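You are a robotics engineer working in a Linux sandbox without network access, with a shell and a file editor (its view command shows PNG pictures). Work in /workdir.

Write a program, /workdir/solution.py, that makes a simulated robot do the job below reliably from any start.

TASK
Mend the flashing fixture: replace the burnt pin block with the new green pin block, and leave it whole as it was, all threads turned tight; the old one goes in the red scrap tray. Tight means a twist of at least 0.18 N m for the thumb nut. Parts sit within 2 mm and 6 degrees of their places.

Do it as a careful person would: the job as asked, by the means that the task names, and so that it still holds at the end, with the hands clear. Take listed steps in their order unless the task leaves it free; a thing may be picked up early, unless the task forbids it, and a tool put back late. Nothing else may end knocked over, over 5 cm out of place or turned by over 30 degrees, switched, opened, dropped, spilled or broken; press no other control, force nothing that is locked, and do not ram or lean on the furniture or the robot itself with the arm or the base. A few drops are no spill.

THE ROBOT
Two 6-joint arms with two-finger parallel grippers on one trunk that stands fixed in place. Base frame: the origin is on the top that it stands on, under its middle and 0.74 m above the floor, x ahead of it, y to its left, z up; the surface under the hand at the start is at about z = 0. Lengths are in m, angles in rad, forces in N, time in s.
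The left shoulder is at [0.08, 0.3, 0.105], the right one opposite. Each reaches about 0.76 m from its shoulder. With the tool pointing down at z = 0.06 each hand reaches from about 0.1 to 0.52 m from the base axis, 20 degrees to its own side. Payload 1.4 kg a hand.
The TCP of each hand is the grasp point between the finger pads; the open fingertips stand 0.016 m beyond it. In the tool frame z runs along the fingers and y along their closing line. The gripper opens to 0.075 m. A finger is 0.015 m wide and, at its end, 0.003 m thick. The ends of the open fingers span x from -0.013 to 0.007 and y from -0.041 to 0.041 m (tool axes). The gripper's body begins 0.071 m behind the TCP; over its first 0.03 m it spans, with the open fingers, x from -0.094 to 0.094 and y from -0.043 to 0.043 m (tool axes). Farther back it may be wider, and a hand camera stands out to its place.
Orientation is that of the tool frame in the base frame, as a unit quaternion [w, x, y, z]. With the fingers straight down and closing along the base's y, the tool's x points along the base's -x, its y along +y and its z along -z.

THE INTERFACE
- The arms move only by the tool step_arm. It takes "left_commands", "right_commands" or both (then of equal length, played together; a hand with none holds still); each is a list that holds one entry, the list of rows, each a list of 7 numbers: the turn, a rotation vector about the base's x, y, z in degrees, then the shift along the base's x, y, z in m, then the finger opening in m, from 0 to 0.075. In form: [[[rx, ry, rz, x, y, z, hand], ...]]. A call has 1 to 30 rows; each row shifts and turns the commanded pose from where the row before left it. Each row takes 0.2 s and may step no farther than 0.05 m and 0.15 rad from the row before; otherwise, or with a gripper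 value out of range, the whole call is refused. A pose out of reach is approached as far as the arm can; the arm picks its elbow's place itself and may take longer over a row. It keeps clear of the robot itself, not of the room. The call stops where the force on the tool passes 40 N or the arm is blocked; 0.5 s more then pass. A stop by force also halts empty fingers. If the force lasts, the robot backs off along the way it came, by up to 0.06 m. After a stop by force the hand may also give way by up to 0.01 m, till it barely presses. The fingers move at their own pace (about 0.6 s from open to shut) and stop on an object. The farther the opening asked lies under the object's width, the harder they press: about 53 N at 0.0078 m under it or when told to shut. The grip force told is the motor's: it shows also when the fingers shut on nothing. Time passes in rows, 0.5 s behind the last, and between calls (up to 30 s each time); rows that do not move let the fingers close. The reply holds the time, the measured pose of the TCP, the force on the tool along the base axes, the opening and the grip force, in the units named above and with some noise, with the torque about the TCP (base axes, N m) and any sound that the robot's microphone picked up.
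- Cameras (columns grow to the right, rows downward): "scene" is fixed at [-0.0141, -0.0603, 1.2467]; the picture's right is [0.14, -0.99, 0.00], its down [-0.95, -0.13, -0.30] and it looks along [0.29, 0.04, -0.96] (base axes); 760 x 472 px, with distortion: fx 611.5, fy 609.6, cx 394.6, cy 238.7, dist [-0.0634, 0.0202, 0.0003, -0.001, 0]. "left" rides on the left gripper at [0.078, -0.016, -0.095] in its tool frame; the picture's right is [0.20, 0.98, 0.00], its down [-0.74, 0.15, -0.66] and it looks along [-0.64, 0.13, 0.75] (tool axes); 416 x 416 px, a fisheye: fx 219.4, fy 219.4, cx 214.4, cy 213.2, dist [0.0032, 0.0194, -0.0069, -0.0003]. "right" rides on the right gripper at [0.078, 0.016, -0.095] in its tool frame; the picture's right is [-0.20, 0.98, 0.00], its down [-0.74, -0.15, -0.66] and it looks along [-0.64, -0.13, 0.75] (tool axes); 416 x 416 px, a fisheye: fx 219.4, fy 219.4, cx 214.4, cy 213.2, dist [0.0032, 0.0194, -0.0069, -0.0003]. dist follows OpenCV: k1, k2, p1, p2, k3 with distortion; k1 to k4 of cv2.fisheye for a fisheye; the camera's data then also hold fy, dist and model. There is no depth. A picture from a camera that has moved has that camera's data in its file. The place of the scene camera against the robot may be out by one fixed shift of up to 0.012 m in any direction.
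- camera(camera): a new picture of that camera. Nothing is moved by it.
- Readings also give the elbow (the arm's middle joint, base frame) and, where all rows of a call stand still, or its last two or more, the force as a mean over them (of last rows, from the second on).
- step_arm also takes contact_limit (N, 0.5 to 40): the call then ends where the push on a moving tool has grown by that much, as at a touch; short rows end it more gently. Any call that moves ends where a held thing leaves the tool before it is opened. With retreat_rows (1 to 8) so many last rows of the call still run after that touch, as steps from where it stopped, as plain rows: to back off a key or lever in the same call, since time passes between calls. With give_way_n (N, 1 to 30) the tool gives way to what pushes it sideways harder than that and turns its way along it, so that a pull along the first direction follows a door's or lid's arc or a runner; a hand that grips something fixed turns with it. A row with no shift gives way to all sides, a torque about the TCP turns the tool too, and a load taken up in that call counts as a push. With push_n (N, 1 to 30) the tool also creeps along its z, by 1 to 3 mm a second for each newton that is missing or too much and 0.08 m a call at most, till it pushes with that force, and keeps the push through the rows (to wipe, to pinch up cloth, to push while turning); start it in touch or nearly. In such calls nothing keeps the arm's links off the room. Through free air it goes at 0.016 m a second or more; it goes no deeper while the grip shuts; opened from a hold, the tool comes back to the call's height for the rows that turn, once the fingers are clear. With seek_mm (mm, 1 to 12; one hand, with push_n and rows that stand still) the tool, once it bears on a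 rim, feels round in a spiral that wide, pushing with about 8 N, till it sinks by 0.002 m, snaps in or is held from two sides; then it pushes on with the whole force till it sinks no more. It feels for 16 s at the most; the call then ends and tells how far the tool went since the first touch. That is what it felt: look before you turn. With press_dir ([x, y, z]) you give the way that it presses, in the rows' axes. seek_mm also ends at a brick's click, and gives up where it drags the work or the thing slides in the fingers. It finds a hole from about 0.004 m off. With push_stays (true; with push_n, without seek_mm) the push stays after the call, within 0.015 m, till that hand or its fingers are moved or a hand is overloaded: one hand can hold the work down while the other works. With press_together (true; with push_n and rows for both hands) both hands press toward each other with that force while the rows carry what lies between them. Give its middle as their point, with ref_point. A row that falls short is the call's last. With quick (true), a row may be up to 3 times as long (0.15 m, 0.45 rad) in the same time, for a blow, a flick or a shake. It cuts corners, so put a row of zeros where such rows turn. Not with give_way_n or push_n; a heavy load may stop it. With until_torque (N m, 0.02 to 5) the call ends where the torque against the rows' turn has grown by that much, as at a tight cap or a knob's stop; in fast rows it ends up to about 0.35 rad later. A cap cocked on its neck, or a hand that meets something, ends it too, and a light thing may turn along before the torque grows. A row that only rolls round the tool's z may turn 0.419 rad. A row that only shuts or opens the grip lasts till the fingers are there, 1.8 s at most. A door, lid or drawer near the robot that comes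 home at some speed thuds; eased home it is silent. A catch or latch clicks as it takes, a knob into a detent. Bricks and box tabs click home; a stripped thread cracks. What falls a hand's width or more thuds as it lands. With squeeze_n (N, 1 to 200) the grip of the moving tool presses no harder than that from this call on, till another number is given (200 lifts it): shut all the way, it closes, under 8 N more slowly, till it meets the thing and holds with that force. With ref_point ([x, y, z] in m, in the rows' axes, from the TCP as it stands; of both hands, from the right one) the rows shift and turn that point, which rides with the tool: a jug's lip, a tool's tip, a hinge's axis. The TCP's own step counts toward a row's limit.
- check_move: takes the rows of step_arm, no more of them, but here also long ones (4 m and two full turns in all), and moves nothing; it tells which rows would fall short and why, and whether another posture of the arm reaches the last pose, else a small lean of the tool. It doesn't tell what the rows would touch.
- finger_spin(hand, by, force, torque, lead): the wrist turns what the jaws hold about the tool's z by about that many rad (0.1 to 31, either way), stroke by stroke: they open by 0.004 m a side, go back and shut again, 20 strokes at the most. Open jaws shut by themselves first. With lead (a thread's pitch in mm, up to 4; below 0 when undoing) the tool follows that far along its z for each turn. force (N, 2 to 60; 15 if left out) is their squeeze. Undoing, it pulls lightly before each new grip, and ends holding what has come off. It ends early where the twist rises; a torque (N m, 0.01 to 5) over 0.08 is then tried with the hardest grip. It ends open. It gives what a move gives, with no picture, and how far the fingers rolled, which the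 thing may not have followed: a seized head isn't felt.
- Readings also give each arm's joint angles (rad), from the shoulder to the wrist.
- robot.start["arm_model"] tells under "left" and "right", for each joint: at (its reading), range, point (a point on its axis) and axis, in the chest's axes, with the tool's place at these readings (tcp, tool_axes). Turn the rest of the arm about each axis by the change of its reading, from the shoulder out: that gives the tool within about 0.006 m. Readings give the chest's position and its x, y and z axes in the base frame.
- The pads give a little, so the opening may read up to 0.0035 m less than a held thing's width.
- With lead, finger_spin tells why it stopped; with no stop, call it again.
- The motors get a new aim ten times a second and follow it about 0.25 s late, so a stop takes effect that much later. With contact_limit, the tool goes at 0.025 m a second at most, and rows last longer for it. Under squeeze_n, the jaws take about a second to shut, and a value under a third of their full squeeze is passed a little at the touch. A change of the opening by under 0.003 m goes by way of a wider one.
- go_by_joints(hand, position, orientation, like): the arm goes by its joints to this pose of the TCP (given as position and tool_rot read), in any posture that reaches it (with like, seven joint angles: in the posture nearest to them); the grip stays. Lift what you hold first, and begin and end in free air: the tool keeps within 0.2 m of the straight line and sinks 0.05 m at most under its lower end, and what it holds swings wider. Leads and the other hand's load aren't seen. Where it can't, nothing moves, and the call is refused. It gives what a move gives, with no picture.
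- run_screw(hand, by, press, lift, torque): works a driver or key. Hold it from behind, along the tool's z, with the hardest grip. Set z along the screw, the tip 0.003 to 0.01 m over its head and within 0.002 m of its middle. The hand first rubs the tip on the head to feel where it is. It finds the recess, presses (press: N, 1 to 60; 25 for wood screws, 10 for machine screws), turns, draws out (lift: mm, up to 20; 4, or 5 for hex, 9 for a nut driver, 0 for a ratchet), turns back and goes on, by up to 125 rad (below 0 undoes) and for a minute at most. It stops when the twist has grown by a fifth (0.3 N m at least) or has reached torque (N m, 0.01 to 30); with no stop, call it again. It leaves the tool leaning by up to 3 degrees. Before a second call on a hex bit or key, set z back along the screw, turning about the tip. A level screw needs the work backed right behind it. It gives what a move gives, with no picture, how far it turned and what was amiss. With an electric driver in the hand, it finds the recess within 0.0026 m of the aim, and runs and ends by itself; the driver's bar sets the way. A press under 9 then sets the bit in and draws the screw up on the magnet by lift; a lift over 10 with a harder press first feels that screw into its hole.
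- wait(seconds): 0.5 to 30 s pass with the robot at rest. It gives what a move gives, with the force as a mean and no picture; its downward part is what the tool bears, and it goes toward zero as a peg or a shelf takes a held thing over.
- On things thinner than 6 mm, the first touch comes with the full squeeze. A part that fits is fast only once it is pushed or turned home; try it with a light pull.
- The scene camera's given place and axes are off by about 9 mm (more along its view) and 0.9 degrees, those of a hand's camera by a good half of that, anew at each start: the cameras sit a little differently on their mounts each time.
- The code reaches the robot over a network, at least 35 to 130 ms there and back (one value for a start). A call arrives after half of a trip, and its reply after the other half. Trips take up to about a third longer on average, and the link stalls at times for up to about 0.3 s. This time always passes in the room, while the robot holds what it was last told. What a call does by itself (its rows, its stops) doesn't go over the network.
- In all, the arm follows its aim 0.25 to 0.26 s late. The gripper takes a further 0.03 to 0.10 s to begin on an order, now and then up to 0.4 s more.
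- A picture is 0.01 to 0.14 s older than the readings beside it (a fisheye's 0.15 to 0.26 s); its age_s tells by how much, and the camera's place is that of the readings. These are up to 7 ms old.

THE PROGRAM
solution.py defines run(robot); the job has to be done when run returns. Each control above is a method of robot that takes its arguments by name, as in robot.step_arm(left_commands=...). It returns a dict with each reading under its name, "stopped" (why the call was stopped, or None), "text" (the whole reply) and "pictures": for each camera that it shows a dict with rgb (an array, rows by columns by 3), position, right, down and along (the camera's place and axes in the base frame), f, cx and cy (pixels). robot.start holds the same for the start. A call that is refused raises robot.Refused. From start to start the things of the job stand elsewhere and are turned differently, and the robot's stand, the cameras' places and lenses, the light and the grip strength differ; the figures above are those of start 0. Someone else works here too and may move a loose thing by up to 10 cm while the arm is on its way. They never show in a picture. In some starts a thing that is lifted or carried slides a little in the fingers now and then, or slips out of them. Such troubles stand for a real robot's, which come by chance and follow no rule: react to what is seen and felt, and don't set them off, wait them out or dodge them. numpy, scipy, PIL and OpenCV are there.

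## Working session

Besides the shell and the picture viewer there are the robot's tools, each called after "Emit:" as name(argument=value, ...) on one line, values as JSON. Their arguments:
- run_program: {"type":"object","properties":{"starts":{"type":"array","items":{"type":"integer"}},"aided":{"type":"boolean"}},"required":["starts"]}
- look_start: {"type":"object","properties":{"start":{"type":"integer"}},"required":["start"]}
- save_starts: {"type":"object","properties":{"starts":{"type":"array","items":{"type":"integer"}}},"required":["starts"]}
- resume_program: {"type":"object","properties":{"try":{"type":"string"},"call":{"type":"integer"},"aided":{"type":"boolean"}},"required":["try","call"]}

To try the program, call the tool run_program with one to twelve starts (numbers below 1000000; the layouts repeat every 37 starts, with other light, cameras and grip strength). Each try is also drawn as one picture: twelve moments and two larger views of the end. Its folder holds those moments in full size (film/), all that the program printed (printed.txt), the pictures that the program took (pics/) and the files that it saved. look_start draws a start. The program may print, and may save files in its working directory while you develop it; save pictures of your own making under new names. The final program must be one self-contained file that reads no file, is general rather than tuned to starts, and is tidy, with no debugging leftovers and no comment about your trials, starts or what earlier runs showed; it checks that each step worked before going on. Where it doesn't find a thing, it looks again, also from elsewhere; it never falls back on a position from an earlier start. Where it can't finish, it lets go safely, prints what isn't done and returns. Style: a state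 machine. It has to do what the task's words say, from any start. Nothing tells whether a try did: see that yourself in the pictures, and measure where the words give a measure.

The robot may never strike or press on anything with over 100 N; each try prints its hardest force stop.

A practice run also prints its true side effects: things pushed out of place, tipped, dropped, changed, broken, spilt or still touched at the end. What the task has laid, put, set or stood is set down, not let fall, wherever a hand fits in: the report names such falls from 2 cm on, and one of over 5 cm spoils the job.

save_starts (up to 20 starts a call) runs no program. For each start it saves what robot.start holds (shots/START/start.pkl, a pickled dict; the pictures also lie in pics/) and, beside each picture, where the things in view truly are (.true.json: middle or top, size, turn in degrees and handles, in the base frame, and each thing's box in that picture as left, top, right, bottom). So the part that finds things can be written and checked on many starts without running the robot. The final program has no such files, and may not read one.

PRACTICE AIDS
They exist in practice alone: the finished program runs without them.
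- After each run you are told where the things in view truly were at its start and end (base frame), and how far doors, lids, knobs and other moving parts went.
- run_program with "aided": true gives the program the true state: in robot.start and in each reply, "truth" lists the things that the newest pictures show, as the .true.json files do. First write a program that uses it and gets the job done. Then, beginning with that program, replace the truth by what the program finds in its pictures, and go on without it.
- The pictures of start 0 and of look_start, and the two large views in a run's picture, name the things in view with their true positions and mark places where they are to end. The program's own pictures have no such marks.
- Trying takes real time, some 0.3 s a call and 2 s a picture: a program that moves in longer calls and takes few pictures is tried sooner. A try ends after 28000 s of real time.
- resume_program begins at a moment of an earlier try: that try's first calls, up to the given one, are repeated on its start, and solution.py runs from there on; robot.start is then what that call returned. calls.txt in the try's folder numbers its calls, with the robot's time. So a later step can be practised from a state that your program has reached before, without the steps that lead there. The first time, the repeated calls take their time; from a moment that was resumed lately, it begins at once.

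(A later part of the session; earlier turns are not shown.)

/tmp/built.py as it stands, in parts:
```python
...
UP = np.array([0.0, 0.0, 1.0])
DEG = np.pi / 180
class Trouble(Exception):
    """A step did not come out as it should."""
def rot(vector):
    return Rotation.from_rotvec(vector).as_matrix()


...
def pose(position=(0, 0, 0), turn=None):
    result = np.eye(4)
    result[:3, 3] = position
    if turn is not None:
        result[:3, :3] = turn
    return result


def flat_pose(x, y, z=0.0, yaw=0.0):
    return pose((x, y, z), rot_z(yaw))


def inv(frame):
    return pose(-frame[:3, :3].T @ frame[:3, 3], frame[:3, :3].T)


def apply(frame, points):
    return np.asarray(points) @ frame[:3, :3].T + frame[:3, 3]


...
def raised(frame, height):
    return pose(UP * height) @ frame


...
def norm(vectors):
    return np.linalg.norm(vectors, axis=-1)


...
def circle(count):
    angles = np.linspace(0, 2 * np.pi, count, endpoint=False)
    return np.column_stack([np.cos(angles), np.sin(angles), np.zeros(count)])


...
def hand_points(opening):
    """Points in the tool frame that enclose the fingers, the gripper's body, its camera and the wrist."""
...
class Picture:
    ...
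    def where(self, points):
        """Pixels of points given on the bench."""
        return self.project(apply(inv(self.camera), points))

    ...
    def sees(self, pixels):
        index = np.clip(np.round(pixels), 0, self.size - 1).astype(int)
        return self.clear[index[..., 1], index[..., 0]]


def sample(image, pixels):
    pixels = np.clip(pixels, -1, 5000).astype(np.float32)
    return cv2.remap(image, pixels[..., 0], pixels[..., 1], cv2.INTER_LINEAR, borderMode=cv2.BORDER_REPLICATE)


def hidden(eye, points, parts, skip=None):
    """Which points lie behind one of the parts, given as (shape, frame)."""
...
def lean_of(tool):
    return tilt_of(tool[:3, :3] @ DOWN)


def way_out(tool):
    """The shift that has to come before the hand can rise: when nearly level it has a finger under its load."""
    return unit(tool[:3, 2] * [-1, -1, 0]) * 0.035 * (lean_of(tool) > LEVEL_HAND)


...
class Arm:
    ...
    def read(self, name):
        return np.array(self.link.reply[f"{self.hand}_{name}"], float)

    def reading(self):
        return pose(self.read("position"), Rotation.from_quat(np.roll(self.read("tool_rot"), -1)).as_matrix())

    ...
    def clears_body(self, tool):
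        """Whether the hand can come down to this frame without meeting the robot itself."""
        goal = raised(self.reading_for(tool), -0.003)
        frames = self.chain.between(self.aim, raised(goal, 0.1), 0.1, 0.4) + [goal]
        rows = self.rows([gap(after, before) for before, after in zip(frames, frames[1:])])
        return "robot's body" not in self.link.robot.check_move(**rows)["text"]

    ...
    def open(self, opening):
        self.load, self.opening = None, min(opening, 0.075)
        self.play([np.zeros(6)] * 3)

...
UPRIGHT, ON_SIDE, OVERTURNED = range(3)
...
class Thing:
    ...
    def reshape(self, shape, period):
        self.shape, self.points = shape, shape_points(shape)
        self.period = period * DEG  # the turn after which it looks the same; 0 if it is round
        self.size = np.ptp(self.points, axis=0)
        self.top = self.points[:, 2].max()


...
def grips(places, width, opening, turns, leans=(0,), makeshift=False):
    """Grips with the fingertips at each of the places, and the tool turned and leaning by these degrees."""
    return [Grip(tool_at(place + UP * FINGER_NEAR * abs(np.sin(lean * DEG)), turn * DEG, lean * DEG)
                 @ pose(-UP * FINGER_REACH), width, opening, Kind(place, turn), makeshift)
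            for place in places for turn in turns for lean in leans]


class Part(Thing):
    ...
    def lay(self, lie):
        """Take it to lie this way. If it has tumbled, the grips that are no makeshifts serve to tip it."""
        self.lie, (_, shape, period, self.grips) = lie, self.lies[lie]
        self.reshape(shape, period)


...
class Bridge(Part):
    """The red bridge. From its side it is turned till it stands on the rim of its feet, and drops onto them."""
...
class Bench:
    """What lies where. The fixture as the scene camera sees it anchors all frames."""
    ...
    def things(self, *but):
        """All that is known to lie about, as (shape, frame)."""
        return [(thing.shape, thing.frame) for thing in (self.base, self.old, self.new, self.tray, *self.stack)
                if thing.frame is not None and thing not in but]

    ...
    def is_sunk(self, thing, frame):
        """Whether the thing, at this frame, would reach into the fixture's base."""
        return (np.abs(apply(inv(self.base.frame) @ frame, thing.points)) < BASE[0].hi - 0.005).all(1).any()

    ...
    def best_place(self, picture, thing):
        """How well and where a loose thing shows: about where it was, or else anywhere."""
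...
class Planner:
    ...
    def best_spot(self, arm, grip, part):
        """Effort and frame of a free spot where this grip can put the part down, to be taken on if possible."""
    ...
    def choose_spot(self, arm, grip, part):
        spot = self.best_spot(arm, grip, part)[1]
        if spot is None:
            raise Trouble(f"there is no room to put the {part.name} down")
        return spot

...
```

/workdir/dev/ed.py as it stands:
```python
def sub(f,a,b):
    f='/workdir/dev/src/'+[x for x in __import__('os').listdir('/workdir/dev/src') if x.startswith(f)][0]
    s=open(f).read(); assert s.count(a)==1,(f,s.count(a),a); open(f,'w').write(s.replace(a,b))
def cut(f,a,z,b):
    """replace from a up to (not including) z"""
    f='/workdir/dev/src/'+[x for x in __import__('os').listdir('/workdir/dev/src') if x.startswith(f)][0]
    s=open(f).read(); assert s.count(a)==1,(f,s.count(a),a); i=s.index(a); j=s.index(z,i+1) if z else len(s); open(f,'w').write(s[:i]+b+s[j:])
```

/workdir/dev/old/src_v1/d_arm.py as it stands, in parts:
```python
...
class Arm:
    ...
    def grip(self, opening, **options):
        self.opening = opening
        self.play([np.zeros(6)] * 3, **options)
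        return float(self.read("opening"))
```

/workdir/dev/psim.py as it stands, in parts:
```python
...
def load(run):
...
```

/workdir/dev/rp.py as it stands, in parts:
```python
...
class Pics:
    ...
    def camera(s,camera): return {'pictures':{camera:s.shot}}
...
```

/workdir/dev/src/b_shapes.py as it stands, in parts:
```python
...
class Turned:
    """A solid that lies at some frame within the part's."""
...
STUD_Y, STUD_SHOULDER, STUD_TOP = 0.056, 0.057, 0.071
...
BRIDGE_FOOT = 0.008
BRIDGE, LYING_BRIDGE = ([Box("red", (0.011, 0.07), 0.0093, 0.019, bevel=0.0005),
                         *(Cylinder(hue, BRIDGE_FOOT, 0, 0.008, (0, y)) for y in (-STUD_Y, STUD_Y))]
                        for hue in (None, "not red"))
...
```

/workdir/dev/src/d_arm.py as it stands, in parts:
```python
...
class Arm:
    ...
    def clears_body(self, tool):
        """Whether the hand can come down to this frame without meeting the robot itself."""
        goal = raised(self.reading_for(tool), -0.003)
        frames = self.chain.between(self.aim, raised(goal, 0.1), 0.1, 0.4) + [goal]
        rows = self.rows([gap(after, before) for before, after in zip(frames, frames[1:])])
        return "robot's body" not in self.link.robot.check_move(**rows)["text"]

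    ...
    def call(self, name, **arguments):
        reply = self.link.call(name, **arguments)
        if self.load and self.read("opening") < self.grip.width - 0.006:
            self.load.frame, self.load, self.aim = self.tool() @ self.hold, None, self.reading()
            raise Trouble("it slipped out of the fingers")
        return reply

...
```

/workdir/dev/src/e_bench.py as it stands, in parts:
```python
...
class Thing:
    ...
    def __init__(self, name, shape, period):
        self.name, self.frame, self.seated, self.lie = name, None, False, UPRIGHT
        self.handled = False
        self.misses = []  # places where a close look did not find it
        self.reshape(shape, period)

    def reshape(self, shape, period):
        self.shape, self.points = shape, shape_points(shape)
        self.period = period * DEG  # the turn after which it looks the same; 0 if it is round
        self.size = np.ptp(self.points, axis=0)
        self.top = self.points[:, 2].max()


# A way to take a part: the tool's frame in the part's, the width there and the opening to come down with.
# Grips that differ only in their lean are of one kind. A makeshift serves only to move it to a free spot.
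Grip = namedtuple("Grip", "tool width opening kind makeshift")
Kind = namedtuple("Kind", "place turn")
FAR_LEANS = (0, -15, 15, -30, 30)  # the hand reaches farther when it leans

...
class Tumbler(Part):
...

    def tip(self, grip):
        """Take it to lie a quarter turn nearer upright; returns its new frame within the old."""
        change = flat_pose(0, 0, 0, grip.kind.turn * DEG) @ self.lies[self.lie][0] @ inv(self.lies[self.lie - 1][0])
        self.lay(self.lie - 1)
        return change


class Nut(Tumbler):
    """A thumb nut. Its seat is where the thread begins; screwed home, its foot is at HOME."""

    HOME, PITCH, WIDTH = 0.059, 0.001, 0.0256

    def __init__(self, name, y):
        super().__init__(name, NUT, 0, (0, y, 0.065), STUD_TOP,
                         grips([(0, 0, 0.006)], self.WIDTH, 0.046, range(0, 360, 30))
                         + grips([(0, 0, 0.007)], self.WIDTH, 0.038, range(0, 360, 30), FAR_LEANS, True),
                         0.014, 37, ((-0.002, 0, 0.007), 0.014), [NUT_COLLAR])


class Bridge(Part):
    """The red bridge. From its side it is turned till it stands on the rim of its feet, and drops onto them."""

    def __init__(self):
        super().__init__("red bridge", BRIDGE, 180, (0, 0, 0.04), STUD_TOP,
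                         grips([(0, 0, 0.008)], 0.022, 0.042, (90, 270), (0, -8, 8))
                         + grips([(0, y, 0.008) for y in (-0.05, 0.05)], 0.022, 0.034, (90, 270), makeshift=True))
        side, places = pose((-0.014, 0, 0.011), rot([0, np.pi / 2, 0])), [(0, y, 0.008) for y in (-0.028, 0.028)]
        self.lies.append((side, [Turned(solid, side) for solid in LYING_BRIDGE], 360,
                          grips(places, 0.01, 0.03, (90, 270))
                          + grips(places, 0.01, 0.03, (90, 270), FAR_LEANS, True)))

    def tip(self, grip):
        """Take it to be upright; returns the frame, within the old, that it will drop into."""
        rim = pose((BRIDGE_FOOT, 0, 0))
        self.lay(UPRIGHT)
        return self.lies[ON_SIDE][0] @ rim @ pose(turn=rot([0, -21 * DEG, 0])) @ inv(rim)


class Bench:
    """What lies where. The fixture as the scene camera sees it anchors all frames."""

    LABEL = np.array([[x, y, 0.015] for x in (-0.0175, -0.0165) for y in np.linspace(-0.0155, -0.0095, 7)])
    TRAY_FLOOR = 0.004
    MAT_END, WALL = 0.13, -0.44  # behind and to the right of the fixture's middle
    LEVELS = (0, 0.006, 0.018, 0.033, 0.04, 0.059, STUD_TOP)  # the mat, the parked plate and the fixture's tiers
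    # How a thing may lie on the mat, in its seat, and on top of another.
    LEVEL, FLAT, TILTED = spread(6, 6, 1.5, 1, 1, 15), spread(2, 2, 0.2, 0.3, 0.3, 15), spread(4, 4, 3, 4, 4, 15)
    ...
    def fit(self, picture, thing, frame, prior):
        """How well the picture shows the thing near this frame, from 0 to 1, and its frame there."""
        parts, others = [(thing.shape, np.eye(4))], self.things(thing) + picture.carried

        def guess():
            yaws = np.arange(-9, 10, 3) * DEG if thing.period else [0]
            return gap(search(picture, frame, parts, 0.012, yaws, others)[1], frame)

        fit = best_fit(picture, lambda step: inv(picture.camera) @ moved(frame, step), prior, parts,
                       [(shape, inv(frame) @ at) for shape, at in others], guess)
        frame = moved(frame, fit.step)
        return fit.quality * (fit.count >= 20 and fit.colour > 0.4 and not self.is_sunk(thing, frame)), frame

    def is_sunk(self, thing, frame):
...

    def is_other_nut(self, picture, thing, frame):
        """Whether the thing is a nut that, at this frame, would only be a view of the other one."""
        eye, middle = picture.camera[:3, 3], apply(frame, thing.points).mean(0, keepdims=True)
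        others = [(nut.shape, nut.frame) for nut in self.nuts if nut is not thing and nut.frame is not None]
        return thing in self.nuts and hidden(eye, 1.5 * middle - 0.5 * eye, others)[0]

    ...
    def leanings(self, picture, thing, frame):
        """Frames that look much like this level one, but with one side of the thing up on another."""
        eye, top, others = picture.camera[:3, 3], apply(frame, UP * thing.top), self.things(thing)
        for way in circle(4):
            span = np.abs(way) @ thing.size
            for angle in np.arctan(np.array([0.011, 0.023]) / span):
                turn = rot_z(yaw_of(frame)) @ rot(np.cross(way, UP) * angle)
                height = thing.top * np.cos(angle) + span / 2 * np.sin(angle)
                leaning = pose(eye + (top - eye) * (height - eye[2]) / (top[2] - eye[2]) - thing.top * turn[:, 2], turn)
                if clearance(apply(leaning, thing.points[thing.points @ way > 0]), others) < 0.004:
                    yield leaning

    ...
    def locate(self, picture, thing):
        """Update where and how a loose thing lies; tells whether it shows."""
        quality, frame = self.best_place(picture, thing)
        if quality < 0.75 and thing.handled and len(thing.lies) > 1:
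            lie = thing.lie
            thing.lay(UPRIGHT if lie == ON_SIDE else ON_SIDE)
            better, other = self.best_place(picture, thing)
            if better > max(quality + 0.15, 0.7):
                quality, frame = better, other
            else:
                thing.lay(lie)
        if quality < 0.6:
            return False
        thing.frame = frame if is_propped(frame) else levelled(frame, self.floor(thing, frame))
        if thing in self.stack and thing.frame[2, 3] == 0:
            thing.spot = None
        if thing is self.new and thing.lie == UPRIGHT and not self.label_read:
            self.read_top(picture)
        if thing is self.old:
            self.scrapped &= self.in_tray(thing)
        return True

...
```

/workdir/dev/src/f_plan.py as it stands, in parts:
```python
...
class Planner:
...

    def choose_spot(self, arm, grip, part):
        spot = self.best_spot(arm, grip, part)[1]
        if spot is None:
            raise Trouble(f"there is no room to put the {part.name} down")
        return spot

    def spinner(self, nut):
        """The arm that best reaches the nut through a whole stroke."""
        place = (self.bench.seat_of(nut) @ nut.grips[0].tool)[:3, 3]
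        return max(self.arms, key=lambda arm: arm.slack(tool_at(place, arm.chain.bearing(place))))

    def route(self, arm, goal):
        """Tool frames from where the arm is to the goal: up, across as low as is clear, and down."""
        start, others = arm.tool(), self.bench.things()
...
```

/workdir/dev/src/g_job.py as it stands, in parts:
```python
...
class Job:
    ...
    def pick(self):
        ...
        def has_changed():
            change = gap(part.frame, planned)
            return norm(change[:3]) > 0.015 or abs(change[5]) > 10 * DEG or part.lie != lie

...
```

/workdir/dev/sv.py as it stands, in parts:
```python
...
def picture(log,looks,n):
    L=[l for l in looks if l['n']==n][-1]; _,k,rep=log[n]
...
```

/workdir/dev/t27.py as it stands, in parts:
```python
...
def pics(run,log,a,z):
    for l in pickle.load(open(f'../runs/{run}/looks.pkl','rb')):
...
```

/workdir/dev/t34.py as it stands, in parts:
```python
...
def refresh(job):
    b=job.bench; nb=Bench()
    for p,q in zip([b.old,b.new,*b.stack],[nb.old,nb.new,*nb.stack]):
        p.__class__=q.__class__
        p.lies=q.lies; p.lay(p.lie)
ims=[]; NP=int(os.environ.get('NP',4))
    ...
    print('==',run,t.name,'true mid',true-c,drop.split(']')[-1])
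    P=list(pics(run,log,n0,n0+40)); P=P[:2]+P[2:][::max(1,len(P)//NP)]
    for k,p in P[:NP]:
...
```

View /workdir/v/a.png

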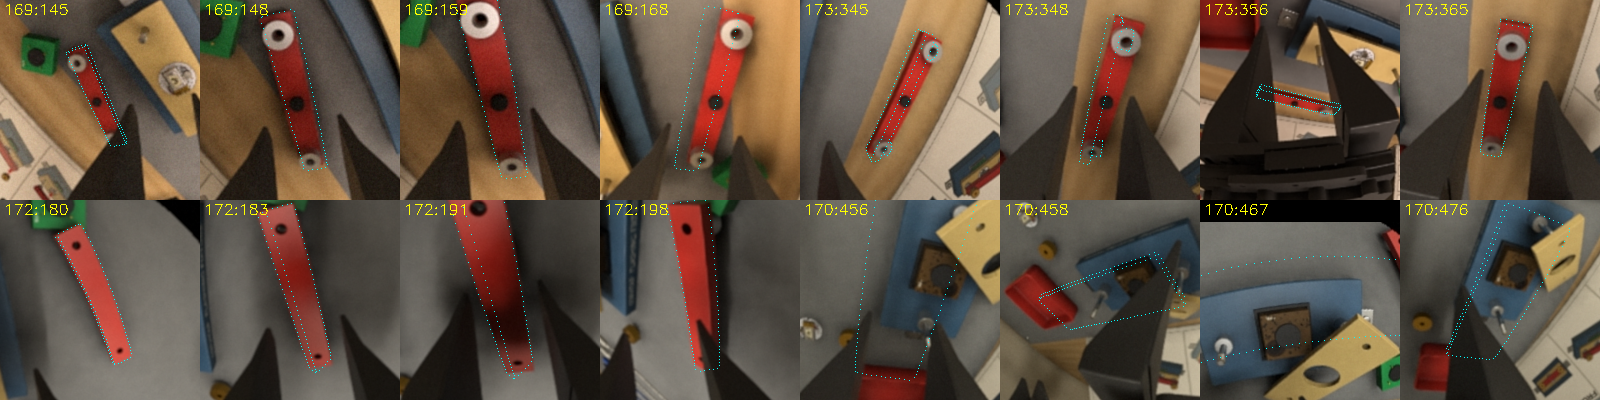

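```bash
cd /workdir/dev; python - <<'E'
from ed import *
# tip in Part
sub('e_','''        self.reshape(shape, period)


class Tumbler(Part):''','''        self.reshape(shape, period)

    def other_lies(self):
        """The other ways to lie that its outline would tell from this one."""
        return [lie for lie in range(len(self.lies)) if lie != self.lie]

    def tip(self, grip):
        """Take it to lie a quarter turn nearer upright; returns its new frame within the old."""
        change = flat_pose(0, 0, 0, grip.kind.turn * DEG) @ self.lies[self.lie][0] @ inv(self.lies[self.lie - 1][0])
        self.lay(self.lie - 1)
        return change


class Tumbler(Part):''')
cut('e_','''    def tip(self, grip):
        """Take it to lie a quarter turn nearer upright; returns its new frame within the old."""
        change = flat_pose(0, 0, 0, grip.kind.turn * DEG) @ self.lies[self.lie][0] @ inv(self.lies[self.lie - 1][0])
        self.lay(self.lie - 1)
        return change


class Nut''','(Tumbler):','''    def other_lies(self):
        return [UPRIGHT if self.lie == ON_SIDE else ON_SIDE]


class Nut''')
cut('e_','class Bridge(Part):','class Bench:','''class Bridge(Part):
    """The red bridge. From its back it is tipped by a foot, and from its side by the bar."""

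    def __init__(self):
        super().__init__("red bridge", BRIDGE, 180, (0, 0, 0.04), STUD_TOP,
                         grips([(0, 0, 0.008)], 0.022, 0.042, (90, 270), (0, -8, 8))
                         + grips([(0, y, 0.008) for y in (-0.05, 0.05)], 0.022, 0.034, (90, 270), makeshift=True))
        side, over = pose((-0.014, 0, 0.011), rot([0, np.pi / 2, 0])), pose(UP * 0.019, rot([0, np.pi, 0]))
        places = [(0, y, 0.008) for y in (-0.028, 0.028)]
        self.lies += [(side, [Turned(solid, side) for solid in LYING_BRIDGE], 360,
                       grips(places, 0.01, 0.03, (90, 270)) + grips(places, 0.01, 0.03, (90, 270), FAR_LEANS, True)),
                      (over, [Turned(solid, over) for solid in LYING_BRIDGE], 180,
                       grips([(0, y, 0.0115) for y in (-STUD_Y, STUD_Y)], 2 * BRIDGE_FOOT, 0.034, (0, 180), [-35])
                       + grips([(0, 0, 0.004)], 0.022, 0.042, (90, 270), FAR_LEANS, True))]

    def tip(self, grip):
        """From its side it is turned only till it stands on the rim of its feet; it drops the rest of the way."""
        rim = pose((BRIDGE_FOOT, 0, 0))
        return super().tip(grip) if self.lie == OVERTURNED else self.onto_feet(rim)


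''')
E
grep -n "class Turned" -A22 src/b_shapes.py; grep -n "class Fit" -A95 src/c_pictures.py | cut -d- -f2- 
```

```text
87:class Turned:
88-    """A solid that lies at some frame within the part's."""
89-
90-    def __init__(self, solid, frame):
91-        self.solid, self.frame, self.back, self.hue = solid, frame, inv(frame), solid.hue
92-        self.samples = [apply(frame, solid.samples[0])]
93-
94-    def edges(self, eye):
95-        points, along, out, rim = self.solid.edges(apply(self.back, eye))
96-        return apply(self.frame, points), along @ self.back[:3, :3], out @ self.back[:3, :3], rim
97-
98-    def hides(self, eye, points, grow):
99-        return self.solid.hides(apply(self.back, eye), apply(self.back, points), grow)
100-
101-    def distance(self, points):
102-        return self.solid.distance(apply(self.back, points))
103-
104-
105-def circle(count):
106-    angles = np.linspace(0, 2 * np.pi, count, endpoint=False)
107-    return np.column_stack([np.cos(angles), np.sin(angles), np.zeros(count)])
108-
109-
200:class Fit:
    """The step, within the prior, that lays the parts' edges on those of the picture.

    place(step) is the parts' frame in the camera's. quality is the share of the outline in
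    view that was met, count the number of its points, colour the share with the right hue inside it.
    """

    def __init__(self, picture, place, prior, parts, others=(), step=None, reaches=(6, 4, 3, 2, 2)):
        self.step = np.zeros(6) if step is None else step
        self.covariance, self.quality, self.count, self.colour = prior, 0.0, 0, 0.0
        for reach in reaches:
            frame = place(self.step)
            points, along, out, rim, hues = outline(inv(frame)[:3, 3], parts, others)
            pixels, normals = across(picture, frame, points, along, out)
            keep = (picture.sees(pixels + 2 * normals) & picture.sees(pixels - 2 * normals) & (rim | (reach <= 3)))
            points, pixels, normals, rim, hues = (x[keep] for x in (points, pixels, normals, rim, hues))
            if rim.sum() < 10:
                self.quality, self.count = 0.0, 0
                return
            shift, score = find_edges(picture, pixels, normals, rim, hues, reach)
            self.step, self.covariance, met = adjust(picture, place, self.step, prior, points, normals,
                                                     (pixels * normals).sum(1) + shift, score, reach)
            self.quality, self.count = met[rim].mean(), int(rim.sum())
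        inside = picture.project(apply(place(self.step), points)) - 3 * normals
        self.colour = sum(sample(picture.hue(hue), inside[None, rim & (hues == hue)]).sum()
                          for hue in set(hues[rim])) / self.count


def best_fit(picture, place, prior, parts, others, guess):
    """The fit from the expected place or, if that is poor, the best of several; guess() gives a step."""
    fit = Fit(picture, place, prior, parts, others)
    if fit.quality < 0.8:
        fit = max(fit, Fit(picture, place, prior, parts, others, guess()), key=lambda f: f.quality)
    if 0.3 < fit.quality < 0.88:
        nudges = 0.002 * np.vstack([np.eye(6)[:2], -np.eye(6)[:2]])
        fit = max(fit, *(Fit(picture, place, prior, parts, others, fit.step + nudge, (2, 2, 2)) for nudge in nudges),
                  key=lambda f: f.quality)
    return fit


def search(picture, frame, parts, reach, yaws, others=(), grain=0.002):
    """The place near frame, on its level, where the parts' colours fit best: score and frame."""
    ticks = np.arange(-reach, reach + 1e-6, grain)
    shifts = np.array([[x, y, 0] for x in ticks for y in ticks])
    eye, best = picture.camera[:3, 3], (-1.0, frame)
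    for yaw in yaws:
        turned = moved(frame, np.r_[0, 0, 0, UP * yaw])
        points, _, out, rim, hues = outline(eye, [(shape, turned @ at) for shape, at in parts], others)
        total, count = np.zeros(len(shifts)), np.zeros(len(shifts))
        for hue in set(hues[rim]):
            pick = np.flatnonzero(rim & (hues == hue))[::max(1, rim.sum() // 60)]
            inner, outer = (picture.where(points[pick] + side * 1.2 * grain * out[pick] + shifts[:, None])
                            for side in (-1, 1))
            seen = picture.sees(inner) & picture.sees(outer)
            total += (seen * (sample(picture.hue(hue), inner) - sample(picture.hue(hue), outer))).sum(1)
            count += (0.25 + 0.75 * seen).sum(1)
        scores = total / np.maximum(count, 1)
        if scores.max() > best[0]:
            best = (scores.max(), pose(shifts[scores.argmax()]) @ turned)
    return best


def blobs(picture, hue, z, least, most, others=()):
    """Middles of the patches of this colour over the bench whose area (m²) lies in the range."""
    cells = BENCH_CELLS + UP * z
    pixels = picture.where(cells)
    patch = (sample(picture.hue(hue), pixels) > 0.5) & picture.sees(pixels)
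    patch[patch] = ~hidden(picture.camera[:3, 3], cells[patch], others)
    patch = cv2.morphologyEx(patch.astype(np.uint8), cv2.MORPH_OPEN, np.ones((2, 2)))
    _, _, stats, middles = cv2.connectedComponentsWithStats(patch)
    return [cells[0, 0] + CELL * np.array([middles[k, 1], middles[k, 0], 0])
            for k in np.argsort(-stats[:, 4]) if k and least < stats[k, 4] * CELL ** 2 < most]


def covered_cells(parts):
    """Which cells of the bench lie under the parts, given as (shape, frame)."""
    covered = np.zeros(BENCH_CELLS.shape[:2], np.uint8)
    for shape, frame in parts:
        corners = (apply(frame, shape_points(shape)) - BENCH_CELLS[0, 0])[:, 1::-1] / CELL
        cv2.fillConvexPoly(covered, cv2.convexHull(np.round(corners).astype(np.int32)), 1)
    return covered


def bare_cells(picture, others):
    """Which cells of the bench the picture shows, and which of them are bare mat."""
    eye, pixels = picture.camera[:3, 3], picture.where(BENCH_CELLS)
    seen = picture.sees(pixels) & (norm(BENCH_CELLS - eye) < 1.8 * eye[2])
    seen[seen] = ~hidden(eye, BENCH_CELLS[seen], others)
    grey = cv2.GaussianBlur(picture.image.mean(2), (0, 0), 0.7)
    thin = cv2.dilate(cv2.morphologyEx(grey, cv2.MORPH_TOPHAT, np.ones((7, 7))) / (grey + 0.1), np.ones((3, 3)))
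    light = sample(grey, pixels)
    around = cv2.medianBlur(np.clip(light * 100, 0, 255).astype(np.uint8), 21) / 100
    return seen, ((norm(sample(picture.chroma, pixels)) < 0.16) & (sample(thin, pixels) < 0.12) & (light > 0.3)
                  & (light < 1.35 * around) & (light > 0.6 * around))
```

```bash
cd /workdir/dev; python - <<'E'
from ed import *
sub('e_','''        rim = pose((BRIDGE_FOOT, 0, 0))
        return super().tip(grip) if self.lie == OVERTURNED else self.onto_feet(rim)
''','''        if self.lie == OVERTURNED:
            return super().tip(grip)
        rim = pose((BRIDGE_FOOT, 0, 0))
        self.lay(UPRIGHT)
        return self.lies[ON_SIDE][0] @ rim @ pose(turn=rot([0, -21 * DEG, 0])) @ inv(rim)
''')
E
grep -n "^DOWN" src/*.py; python - <<'E'
from lib import *
b=Bench()
for p in (b.new,b.nuts[0],b.bridge):
    for lie in (2,1):
        p.lay(lie); g=p.grips[0]; pts=hand_points(g.opening); P=apply(g.tool,pts); k=P[:,2].argmin()
        t=inv(p.tip(g))@g.tool; Q=apply(t,pts); m=Q[:,2].argmin()
        print(p.name,lie,f'lean {lean_of(g.tool)/DEG:.0f} low {P[k,2]*1000:.1f}',pts[k]*1000,f'-> lean {lean_of(t)/DEG:.0f} low {Q[m,2]*1000:.1f}',pts[m]*1000, 'tip',apply(t,UP*.017)*1000, t[:3,2],t[:3,0])
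E
```

```text
src/a_geometry.py:11:DOWN = np.diag([-1.0, 1.0, -1.0])  # tool pointing down, closing along y
green pin block 2 lean 35 low 4.7 [ -8.  -33.6  17. ] -> lean 55 low -8.1 [100. -30. -75.] tip [-0.27  0.   21.  ] [ 0.82  0.   -0.57] [-0.57  0.   -0.82]
green pin block 1 lean 44 low 6.3 [-92.59 -51.76 -43.  ] -> lean 46 low 1.0 [100. -30. -75.] tip [-6.46  0.    9.  ] [ 0.72  0.   -0.69] [-0.69  0.   -0.72]
left thumb nut 2 lean 35 low 0.7 [ -8.  -25.6  17. ] -> lean 55 low -16.3 [100. -30. -75.] tip [-0.27  0.   12.8 ] [ 0.82  0.   -0.57] [-0.57  0.   -0.82]
left thumb nut 1 lean 37 low 2.7 [-92.59 -43.76 -43.  ] -> lean 53 low -15.5 [100. -30. -75.] tip [2.27 0.   9.  ] [ 0.8  0.  -0.6] [-0.6  0.  -0.8]
red bridge 2 lean 35 low 10.2 [ -8.  -19.6  17. ] -> lean 55 low -18.1 [100. -30. -75.] tip [ -9.77 -56.    11.  ] [ 0.82  0.   -0.57] [-0.57  0.   -0.82]
red bridge 1 lean 0 low 8.0 [  5.7 -17.6  17. ] -> lean 69 low -1.6 [ 5.7 17.6 17. ] tip [  8.35 -28.    14.86] [ 0.93  0.   -0.36] [-0. -1. -0.]
```

```bash
cd /workdir/dev; python - <<'E'
from ed import *
sub('e_','''                       grips([(0, y, 0.0115) for y in (-STUD_Y, STUD_Y)], 2 * BRIDGE_FOOT, 0.034, (0, 180), [-35])
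''','''                       grips([(-0.0035, y, 0.012) for y in (-STUD_Y, STUD_Y)], 0.016, 0.034, [0], [-38])
                       + grips([(0.0035, y, 0.012) for y in (-STUD_Y, STUD_Y)], 0.016, 0.034, [180], [-38])
''')
sub('e_','self.handled = False','self.handled = self.fallen = False')
sub('d_','''self.load.frame, self.load, self.aim = self.tool() @ self.hold, None, self.reading()
''','''self.load.frame, self.load.fallen = self.tool() @ self.hold, True
            self.load, self.aim = None, self.reading()
''')
sub('e_','''        return fit.quality * (fit.count >= 20 and fit.colour > 0.4 and not self.is_sunk(thing, frame)), frame
''','''        sound = not (self.is_sunk(thing, frame) or self.is_wrong_way_up(picture, thing, frame))
        return fit.quality * (sound and fit.count >= 20 and fit.colour > 0.4), frame
''')
sub('e_','''    def is_other_nut(self''','''    def is_wrong_way_up(self, picture, thing, frame):
        """Whether the thing is the fallen bridge and its grey feet, shown or hidden, belie how it is taken to lie."""
        if thing is not self.bridge or not thing.fallen or thing.lie == ON_SIDE:
            return False
        face = 0.01 if thing.lie == OVERTURNED else thing.top
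        points = apply(frame, np.vstack([0.0065 * circle(16) + (0, y, face) for y in (-STUD_Y, STUD_Y)]))
        pixels = picture.where(points)
        shown = picture.sees(pixels) & ~hidden(picture.camera[:3, 3], points, self.things(thing))
        red = sample(picture.hue("red"), pixels[None])[0, shown]
        return len(red) >= 8 and (red.mean() > 0.65) == (thing.lie == OVERTURNED)

    def is_other_nut(self''')
cut('e_','''        if quality < 0.75 and thing.handled and len(thing.lies) > 1:''','''        if quality < 0.6:''','''        if quality < 0.75 and thing.handled:
            needed, lie = max(quality + 0.15, 0.7), thing.lie
            for other in thing.other_lies():
                thing.lay(other)
                better, elsewhere = self.best_place(picture, thing)
                if better > needed:
                    needed, lie, quality, frame = better, other, better, elsewhere
            thing.lay(lie)
''')
sub('e_','''            for angle in np.arctan(np.array([0.011, 0.023]) / span):
''','''            for angle in np.arctan(np.array([0.011, 0.023]) / span) if span > 0.024 else []:
''')
sub('g_','abs(change[5]) > 10 * DEG or part.lie != lie','norm(change[3:]) > 12 * DEG or part.lie != lie')
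cut('f_','    def choose_spot(','    def spinner','''    def choose_spot(self, arm, grip, part):
        """The best spot from which the hand can also draw back."""
        for _ in range(6):
            spot = self.best_spot(arm, grip, part)[1]
            if spot is None:
                break
            tool = spot @ grip.tool
            if not way_out(tool).any() or arm.clears_body(pose(way_out(tool)) @ tool):
                return spot
            part.tried.append(spot)
        raise Trouble(f"there is no room to put the {part.name} down")

''')
sub('d_','''raised(goal, 0.1), 0.1, 0.4) + [goal]
''','''raised(goal, 0.1), 0.1, 0.4)
        frames += [raised(goal, height) for height in (0.05, 0.02, 0)]
''')
E
python - <<'E'
import re
s=open('t34.py').read()
s=s.replace("p.lies=q.lies; p.lay(p.lie)","p.lies=q.lies; p.lay(p.lie); p.fallen=p is job.part\n    b.tray.fallen=b.base.fallen=False")
s=s.replace("P=list(pics(run,log,n0,n0+40))","P=list(pics(run,log,n0,n0+int(os.environ.get('SPAN',40))))")
open('t34.py','w').write(s)
E
(NP=8 python t34.py 059_start169 059_start173 ; cp ../v/a.png ../v/b.png)  2>&1 | cut -c1-150; SPAN=28 NP=8 python t34.py 059_start172 059_start176 058_start169 058_start173 2>&1 | cut -c1-150
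```

```text
== 059_start169 red bridge true mid [102. -10.  10.]  y-109.0 t180
   145 True lie 2 [102.79  -8.46   9.5 ] yaw -19 tilt 0 q0.74 9.7s take True
   148 True lie 2 [104.19 -11.88   9.5 ] yaw -19 tilt 0 q0.70 2.7s take True
   150 True lie 2 [102.4   -9.81   9.5 ] yaw -19 tilt 0 q0.67 2.9s take True
   156 True lie 2 [102.56  -9.27   9.5 ] yaw -19 tilt 0 q0.69 3.0s take True
   159 True lie 2 [101.75 -11.91   9.5 ] yaw -19 tilt 0 q0.67 3.0s take True
   163 True lie 2 [101.79  -9.92   9.5 ] yaw -19 tilt 0 q0.70 6.6s take True
   165 True lie 2 [101.7   -9.57   9.5 ] yaw -19 tilt 0 q0.81 1.8s take True
   168 True lie 2 [101.8   -9.93   9.5 ] yaw -19 tilt 0 q0.69 6.6s take True
== 059_start173 red bridge true mid [145. -27.  10.]  y-92.0 t180
   345 True lie 1 [141.64 -26.45  11.  ] yaw 180 tilt 0 q0.82 25.2s take True
   348 True lie 2 [145.35 -26.71   9.5 ] yaw 177 tilt 0 q0.74 12.9s take True
   350 True lie 2 [144.29 -26.78   9.5 ] yaw 179 tilt 0 q0.83 3.2s take True
   354 True lie 2 [146.45 -23.44   9.5 ] yaw 178 tilt 0 q0.72 3.0s take True
   356 True lie 2 [145.31 -22.69   9.5 ] yaw 177 tilt 0 q0.84 1.4s take True
   360 True lie 2 [145.83 -25.1    9.5 ] yaw 178 tilt 0 q0.80 2.3s take True
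   362 True lie 2 [145.02 -25.49   9.5 ] yaw 178 tilt 0 q0.76 1.5s take True
   365 True lie 2 [145.06 -25.58   9.5 ] yaw 178 tilt 0 q0.76 2.0s take True
== 059_start172 red bridge true mid [-125.  -15.   13.]  y-68.0 t3
   180 True lie 0 [-127.49  -14.15    9.5 ] yaw 21 tilt 0 q1.00 1.8s take True
   183 True lie 0 [-124.85  -14.42    9.5 ] yaw 22 tilt 0 q1.00 0.1s take True
   185 True lie 0 [-124.95  -14.14    9.5 ] yaw 23 tilt 0 q1.00 0.1s take True
   191 True lie 0 [-124.85  -13.34    9.5 ] yaw 23 tilt 0 q0.93 1.1s take True
   195 True lie 0 [-126.54  -14.92    9.5 ] yaw 21 tilt 0 q0.99 1.0s take True
   198 True lie 0 [-124.18  -12.44    9.5 ] yaw 24 tilt 0 q0.97 0.9s take True
   200 True lie 0 [-126.18  -14.91    9.5 ] yaw 22 tilt 0 q0.90 1.2s take True
== 059_start176 red bridge true mid [113.  -7.  11.]  y-69.0 t90
   134 True lie 0 [107.46 -10.68   9.5 ] yaw 21 tilt 0 q0.96 1.7s take True
   137 True lie 1 [113.72  -6.6   11.  ] yaw -159 tilt 0 q0.87 3.9s take True
   140 True lie 1 [113.72  -6.9   11.  ] yaw -159 tilt 0 q0.93 0.4s take True
   142 True lie 1 [113.22  -7.21  11.  ] yaw -159 tilt 0 q0.83 1.6s take True
   145 True lie 1 [114.03  -5.66  11.  ] yaw -159 tilt 0 q0.85 2.0s take True
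   150 True lie 1 [115.71  -3.02  11.  ] yaw -159 tilt 0 q0.75 3.1s take True
   152 True lie 1 [93.24 49.6  11.  ] yaw -178 tilt 0 q0.68 2.8s take True
   159 True lie 1 [88.58 39.41 11.  ] yaw -178 tilt 0 q0.90 0.4s take True
== 058_start169 red bridge true mid [80.  1. 11.]  y-83.0 t90
   167 True lie 1 [80.86  0.41 11.  ] yaw -173 tilt 0 q0.96 6.3s take True
   169 True lie 1 [80.76  1.16 11.  ] yaw -173 tilt 0 q0.87 0.2s take True
   171 True lie 1 [80.51 -0.05 11.  ] yaw -173 tilt 0 q0.96 0.1s take True
   173 True lie 1 [80.93  0.44 11.  ] yaw -173 tilt 0 q0.97 0.1s take True
   175 True lie 1 [80.65  0.6  11.  ] yaw -174 tilt 0 q0.93 0.1s take True
   177 True lie 1 [80.58  0.56 11.  ] yaw -173 tilt 0 q0.95 0.1s take True
   179 True lie 1 [80.32  0.42 11.  ] yaw -173 tilt 0 q0.96 0.1s take True
   181 True lie 1 [80.35  0.73 11.  ] yaw -173 tilt 0 q0.96 0.1s take True
== 058_start173 red bridge true mid [-131.  -14.   11.]  y-126.0 t90
   183 True lie 1 [-132.92  -13.78   11.  ] yaw -36 tilt 0 q0.87 16.4s take True
   185 True lie 1 [-131.22  -13.52   11.  ] yaw -35 tilt 0 q0.70 8.2s take True
   187 True lie 1 [-133.27  -15.2    11.  ] yaw -34 tilt 0 q0.77 3.4s take True
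   189 True lie 1 [-132.66  -13.62   11.  ] yaw -36 tilt 0 q0.90 0.3s take True
   192 True lie 1 [-131.17  -14.37   11.  ] yaw -35 tilt 0 q0.90 0.4s take True
   194 True lie 1 [-130.62  -14.27   11.  ] yaw -35 tilt 0 q0.87 0.5s take True
   196 True lie 1 [-131.42  -14.11   11.  ] yaw -35 tilt 0 q0.88 0.1s take True
   199 False lie 1 [-131.42  -14.11   11.  ] yaw -35 tilt 0 q0.00 0.4s take True
```

```bash
cd /workdir/dev; python - <<'E'
from ed import *
sub('e_','(over, [Turned(solid, over) for solid in LYING_BRIDGE], 180,','(over, [Turned(solid, over) for solid in BRIDGE], 180,')
E
(NP=8 python t34.py 059_start169 059_start173 ; cp ../v/a.png ../v/b.png)  2>&1 | cut -c1-150 > /tmp/o1 & (NP=6 python t34.py 058_start169 058_start173 058_start176 059_start176 2>&1 | cut -c1-150 > /tmp/o2) ; wait; cat /tmp/o1 /tmp/o2; nproc
```

```text
== 059_start169 red bridge true mid [102. -10.  10.]  y-109.0 t180
   145 True lie 2 [102.6   -9.67   9.5 ] yaw -18 tilt 0 q0.87 10.7s take True
   148 True lie 2 [104.83  -9.99   9.5 ] yaw -19 tilt 0 q0.92 0.0s take True
   150 True lie 2 [102.47  -9.85   9.5 ] yaw -19 tilt 0 q0.93 0.0s take True
   156 True lie 2 [102.62  -9.31   9.5 ] yaw -19 tilt 0 q0.92 0.0s take True
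   159 True lie 2 [102.48  -9.76   9.5 ] yaw -19 tilt 0 q0.89 0.0s take True
   163 True lie 2 [101.96 -10.     9.5 ] yaw -19 tilt 0 q0.95 0.0s take True
   165 True lie 2 [101.77  -9.73   9.5 ] yaw -19 tilt 0 q0.99 0.1s take True
   168 True lie 2 [102.15 -10.2    9.5 ] yaw -19 tilt 0 q0.94 0.1s take True
== 059_start173 red bridge true mid [145. -27.  10.]  y-92.0 t180
   345 True lie 2 [145.64 -26.11   9.5 ] yaw -2 tilt 0 q0.98 23.9s take True
   348 True lie 2 [145.55 -26.63   9.5 ] yaw -2 tilt 0 q0.94 0.0s take True
   350 True lie 2 [144.59 -27.17   9.5 ] yaw -3 tilt 0 q0.99 0.0s take True
   354 True lie 2 [146.52 -25.76   9.5 ] yaw -2 tilt 0 q0.95 0.0s take True
   356 True lie 2 [145.52 -25.73   9.5 ] yaw -3 tilt 0 q0.99 0.0s take True
   360 True lie 2 [145.83 -26.95   9.5 ] yaw -3 tilt 0 q0.93 0.1s take True
   362 True lie 2 [144.97 -26.3    9.5 ] yaw -2 tilt 0 q0.92 0.1s take True
   365 True lie 2 [144.99 -26.38   9.5 ] yaw -2 tilt 0 q0.95 0.1s take True
== 058_start169 red bridge true mid [80.  1. 11.]  y-83.0 t90
   167 True lie 1 [80.86  0.41 11.  ] yaw -173 tilt 0 q0.96 7.1s take True
   169 True lie 1 [80.76  1.16 11.  ] yaw -173 tilt 0 q0.87 0.3s take True
   171 True lie 1 [80.51 -0.05 11.  ] yaw -173 tilt 0 q0.96 0.1s take True
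   173 True lie 1 [80.93  0.44 11.  ] yaw -173 tilt 0 q0.97 0.1s take True
   175 True lie 1 [80.65  0.6  11.  ] yaw -174 tilt 0 q0.93 0.1s take True
   177 True lie 1 [80.58  0.56 11.  ] yaw -173 tilt 0 q0.95 0.1s take True
== 058_start173 red bridge true mid [-131.  -14.   11.]  y-126.0 t90
   183 True lie 1 [-132.92  -13.78   11.  ] yaw -36 tilt 0 q0.87 19.6s take True
   185 True lie 1 [-131.22  -13.52   11.  ] yaw -35 tilt 0 q0.70 8.6s take True
   187 True lie 1 [-133.27  -15.2    11.  ] yaw -34 tilt 0 q0.77 3.5s take True
   192 True lie 1 [-131.23  -14.59   11.  ] yaw -35 tilt 0 q0.90 0.4s take True
   196 True lie 1 [-131.44  -14.11   11.  ] yaw -35 tilt 0 q0.88 0.3s take True
   201 True lie 1 [-131.16  -14.1    11.  ] yaw -36 tilt 0 q0.71 8.7s take True
== 058_start176 red bridge true mid [154. -26.  11.]  y-105.0 t90
   156 True lie 0 [149.66 -23.58   9.5 ] yaw -16 tilt 0 q0.86 4.0s take True
   159 True lie 1 [156.09 -26.32  11.  ] yaw 165 tilt 0 q0.82 4.1s take True
   161 True lie 1 [154.93 -25.82  11.  ] yaw 165 tilt 0 q0.89 0.3s take True
   167 True lie 1 [155.04 -25.59  11.  ] yaw 165 tilt 0 q0.88 0.5s take True
   172 True lie 1 [155.06 -26.45  11.  ] yaw 165 tilt 0 q0.90 0.3s take True
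   177 True lie 1 [155.25 -26.46  11.  ] yaw 165 tilt 0 q0.89 0.3s take True
== 059_start176 red bridge true mid [113.  -7.  11.]  y-69.0 t90
   134 True lie 0 [107.46 -10.68   9.5 ] yaw 21 tilt 0 q0.96 1.5s take True
   137 True lie 1 [113.72  -6.6   11.  ] yaw -159 tilt 0 q0.87 2.9s take True
   140 True lie 1 [113.72  -6.9   11.  ] yaw -159 tilt 0 q0.93 0.3s take True
   142 True lie 1 [113.22  -7.21  11.  ] yaw -159 tilt 0 q0.83 1.8s take True
   145 True lie 1 [114.03  -5.66  11.  ] yaw -159 tilt 0 q0.85 1.9s take True
   150 True lie 1 [115.71  -3.02  11.  ] yaw -159 tilt 0 q0.75 3.8s take True
2
```

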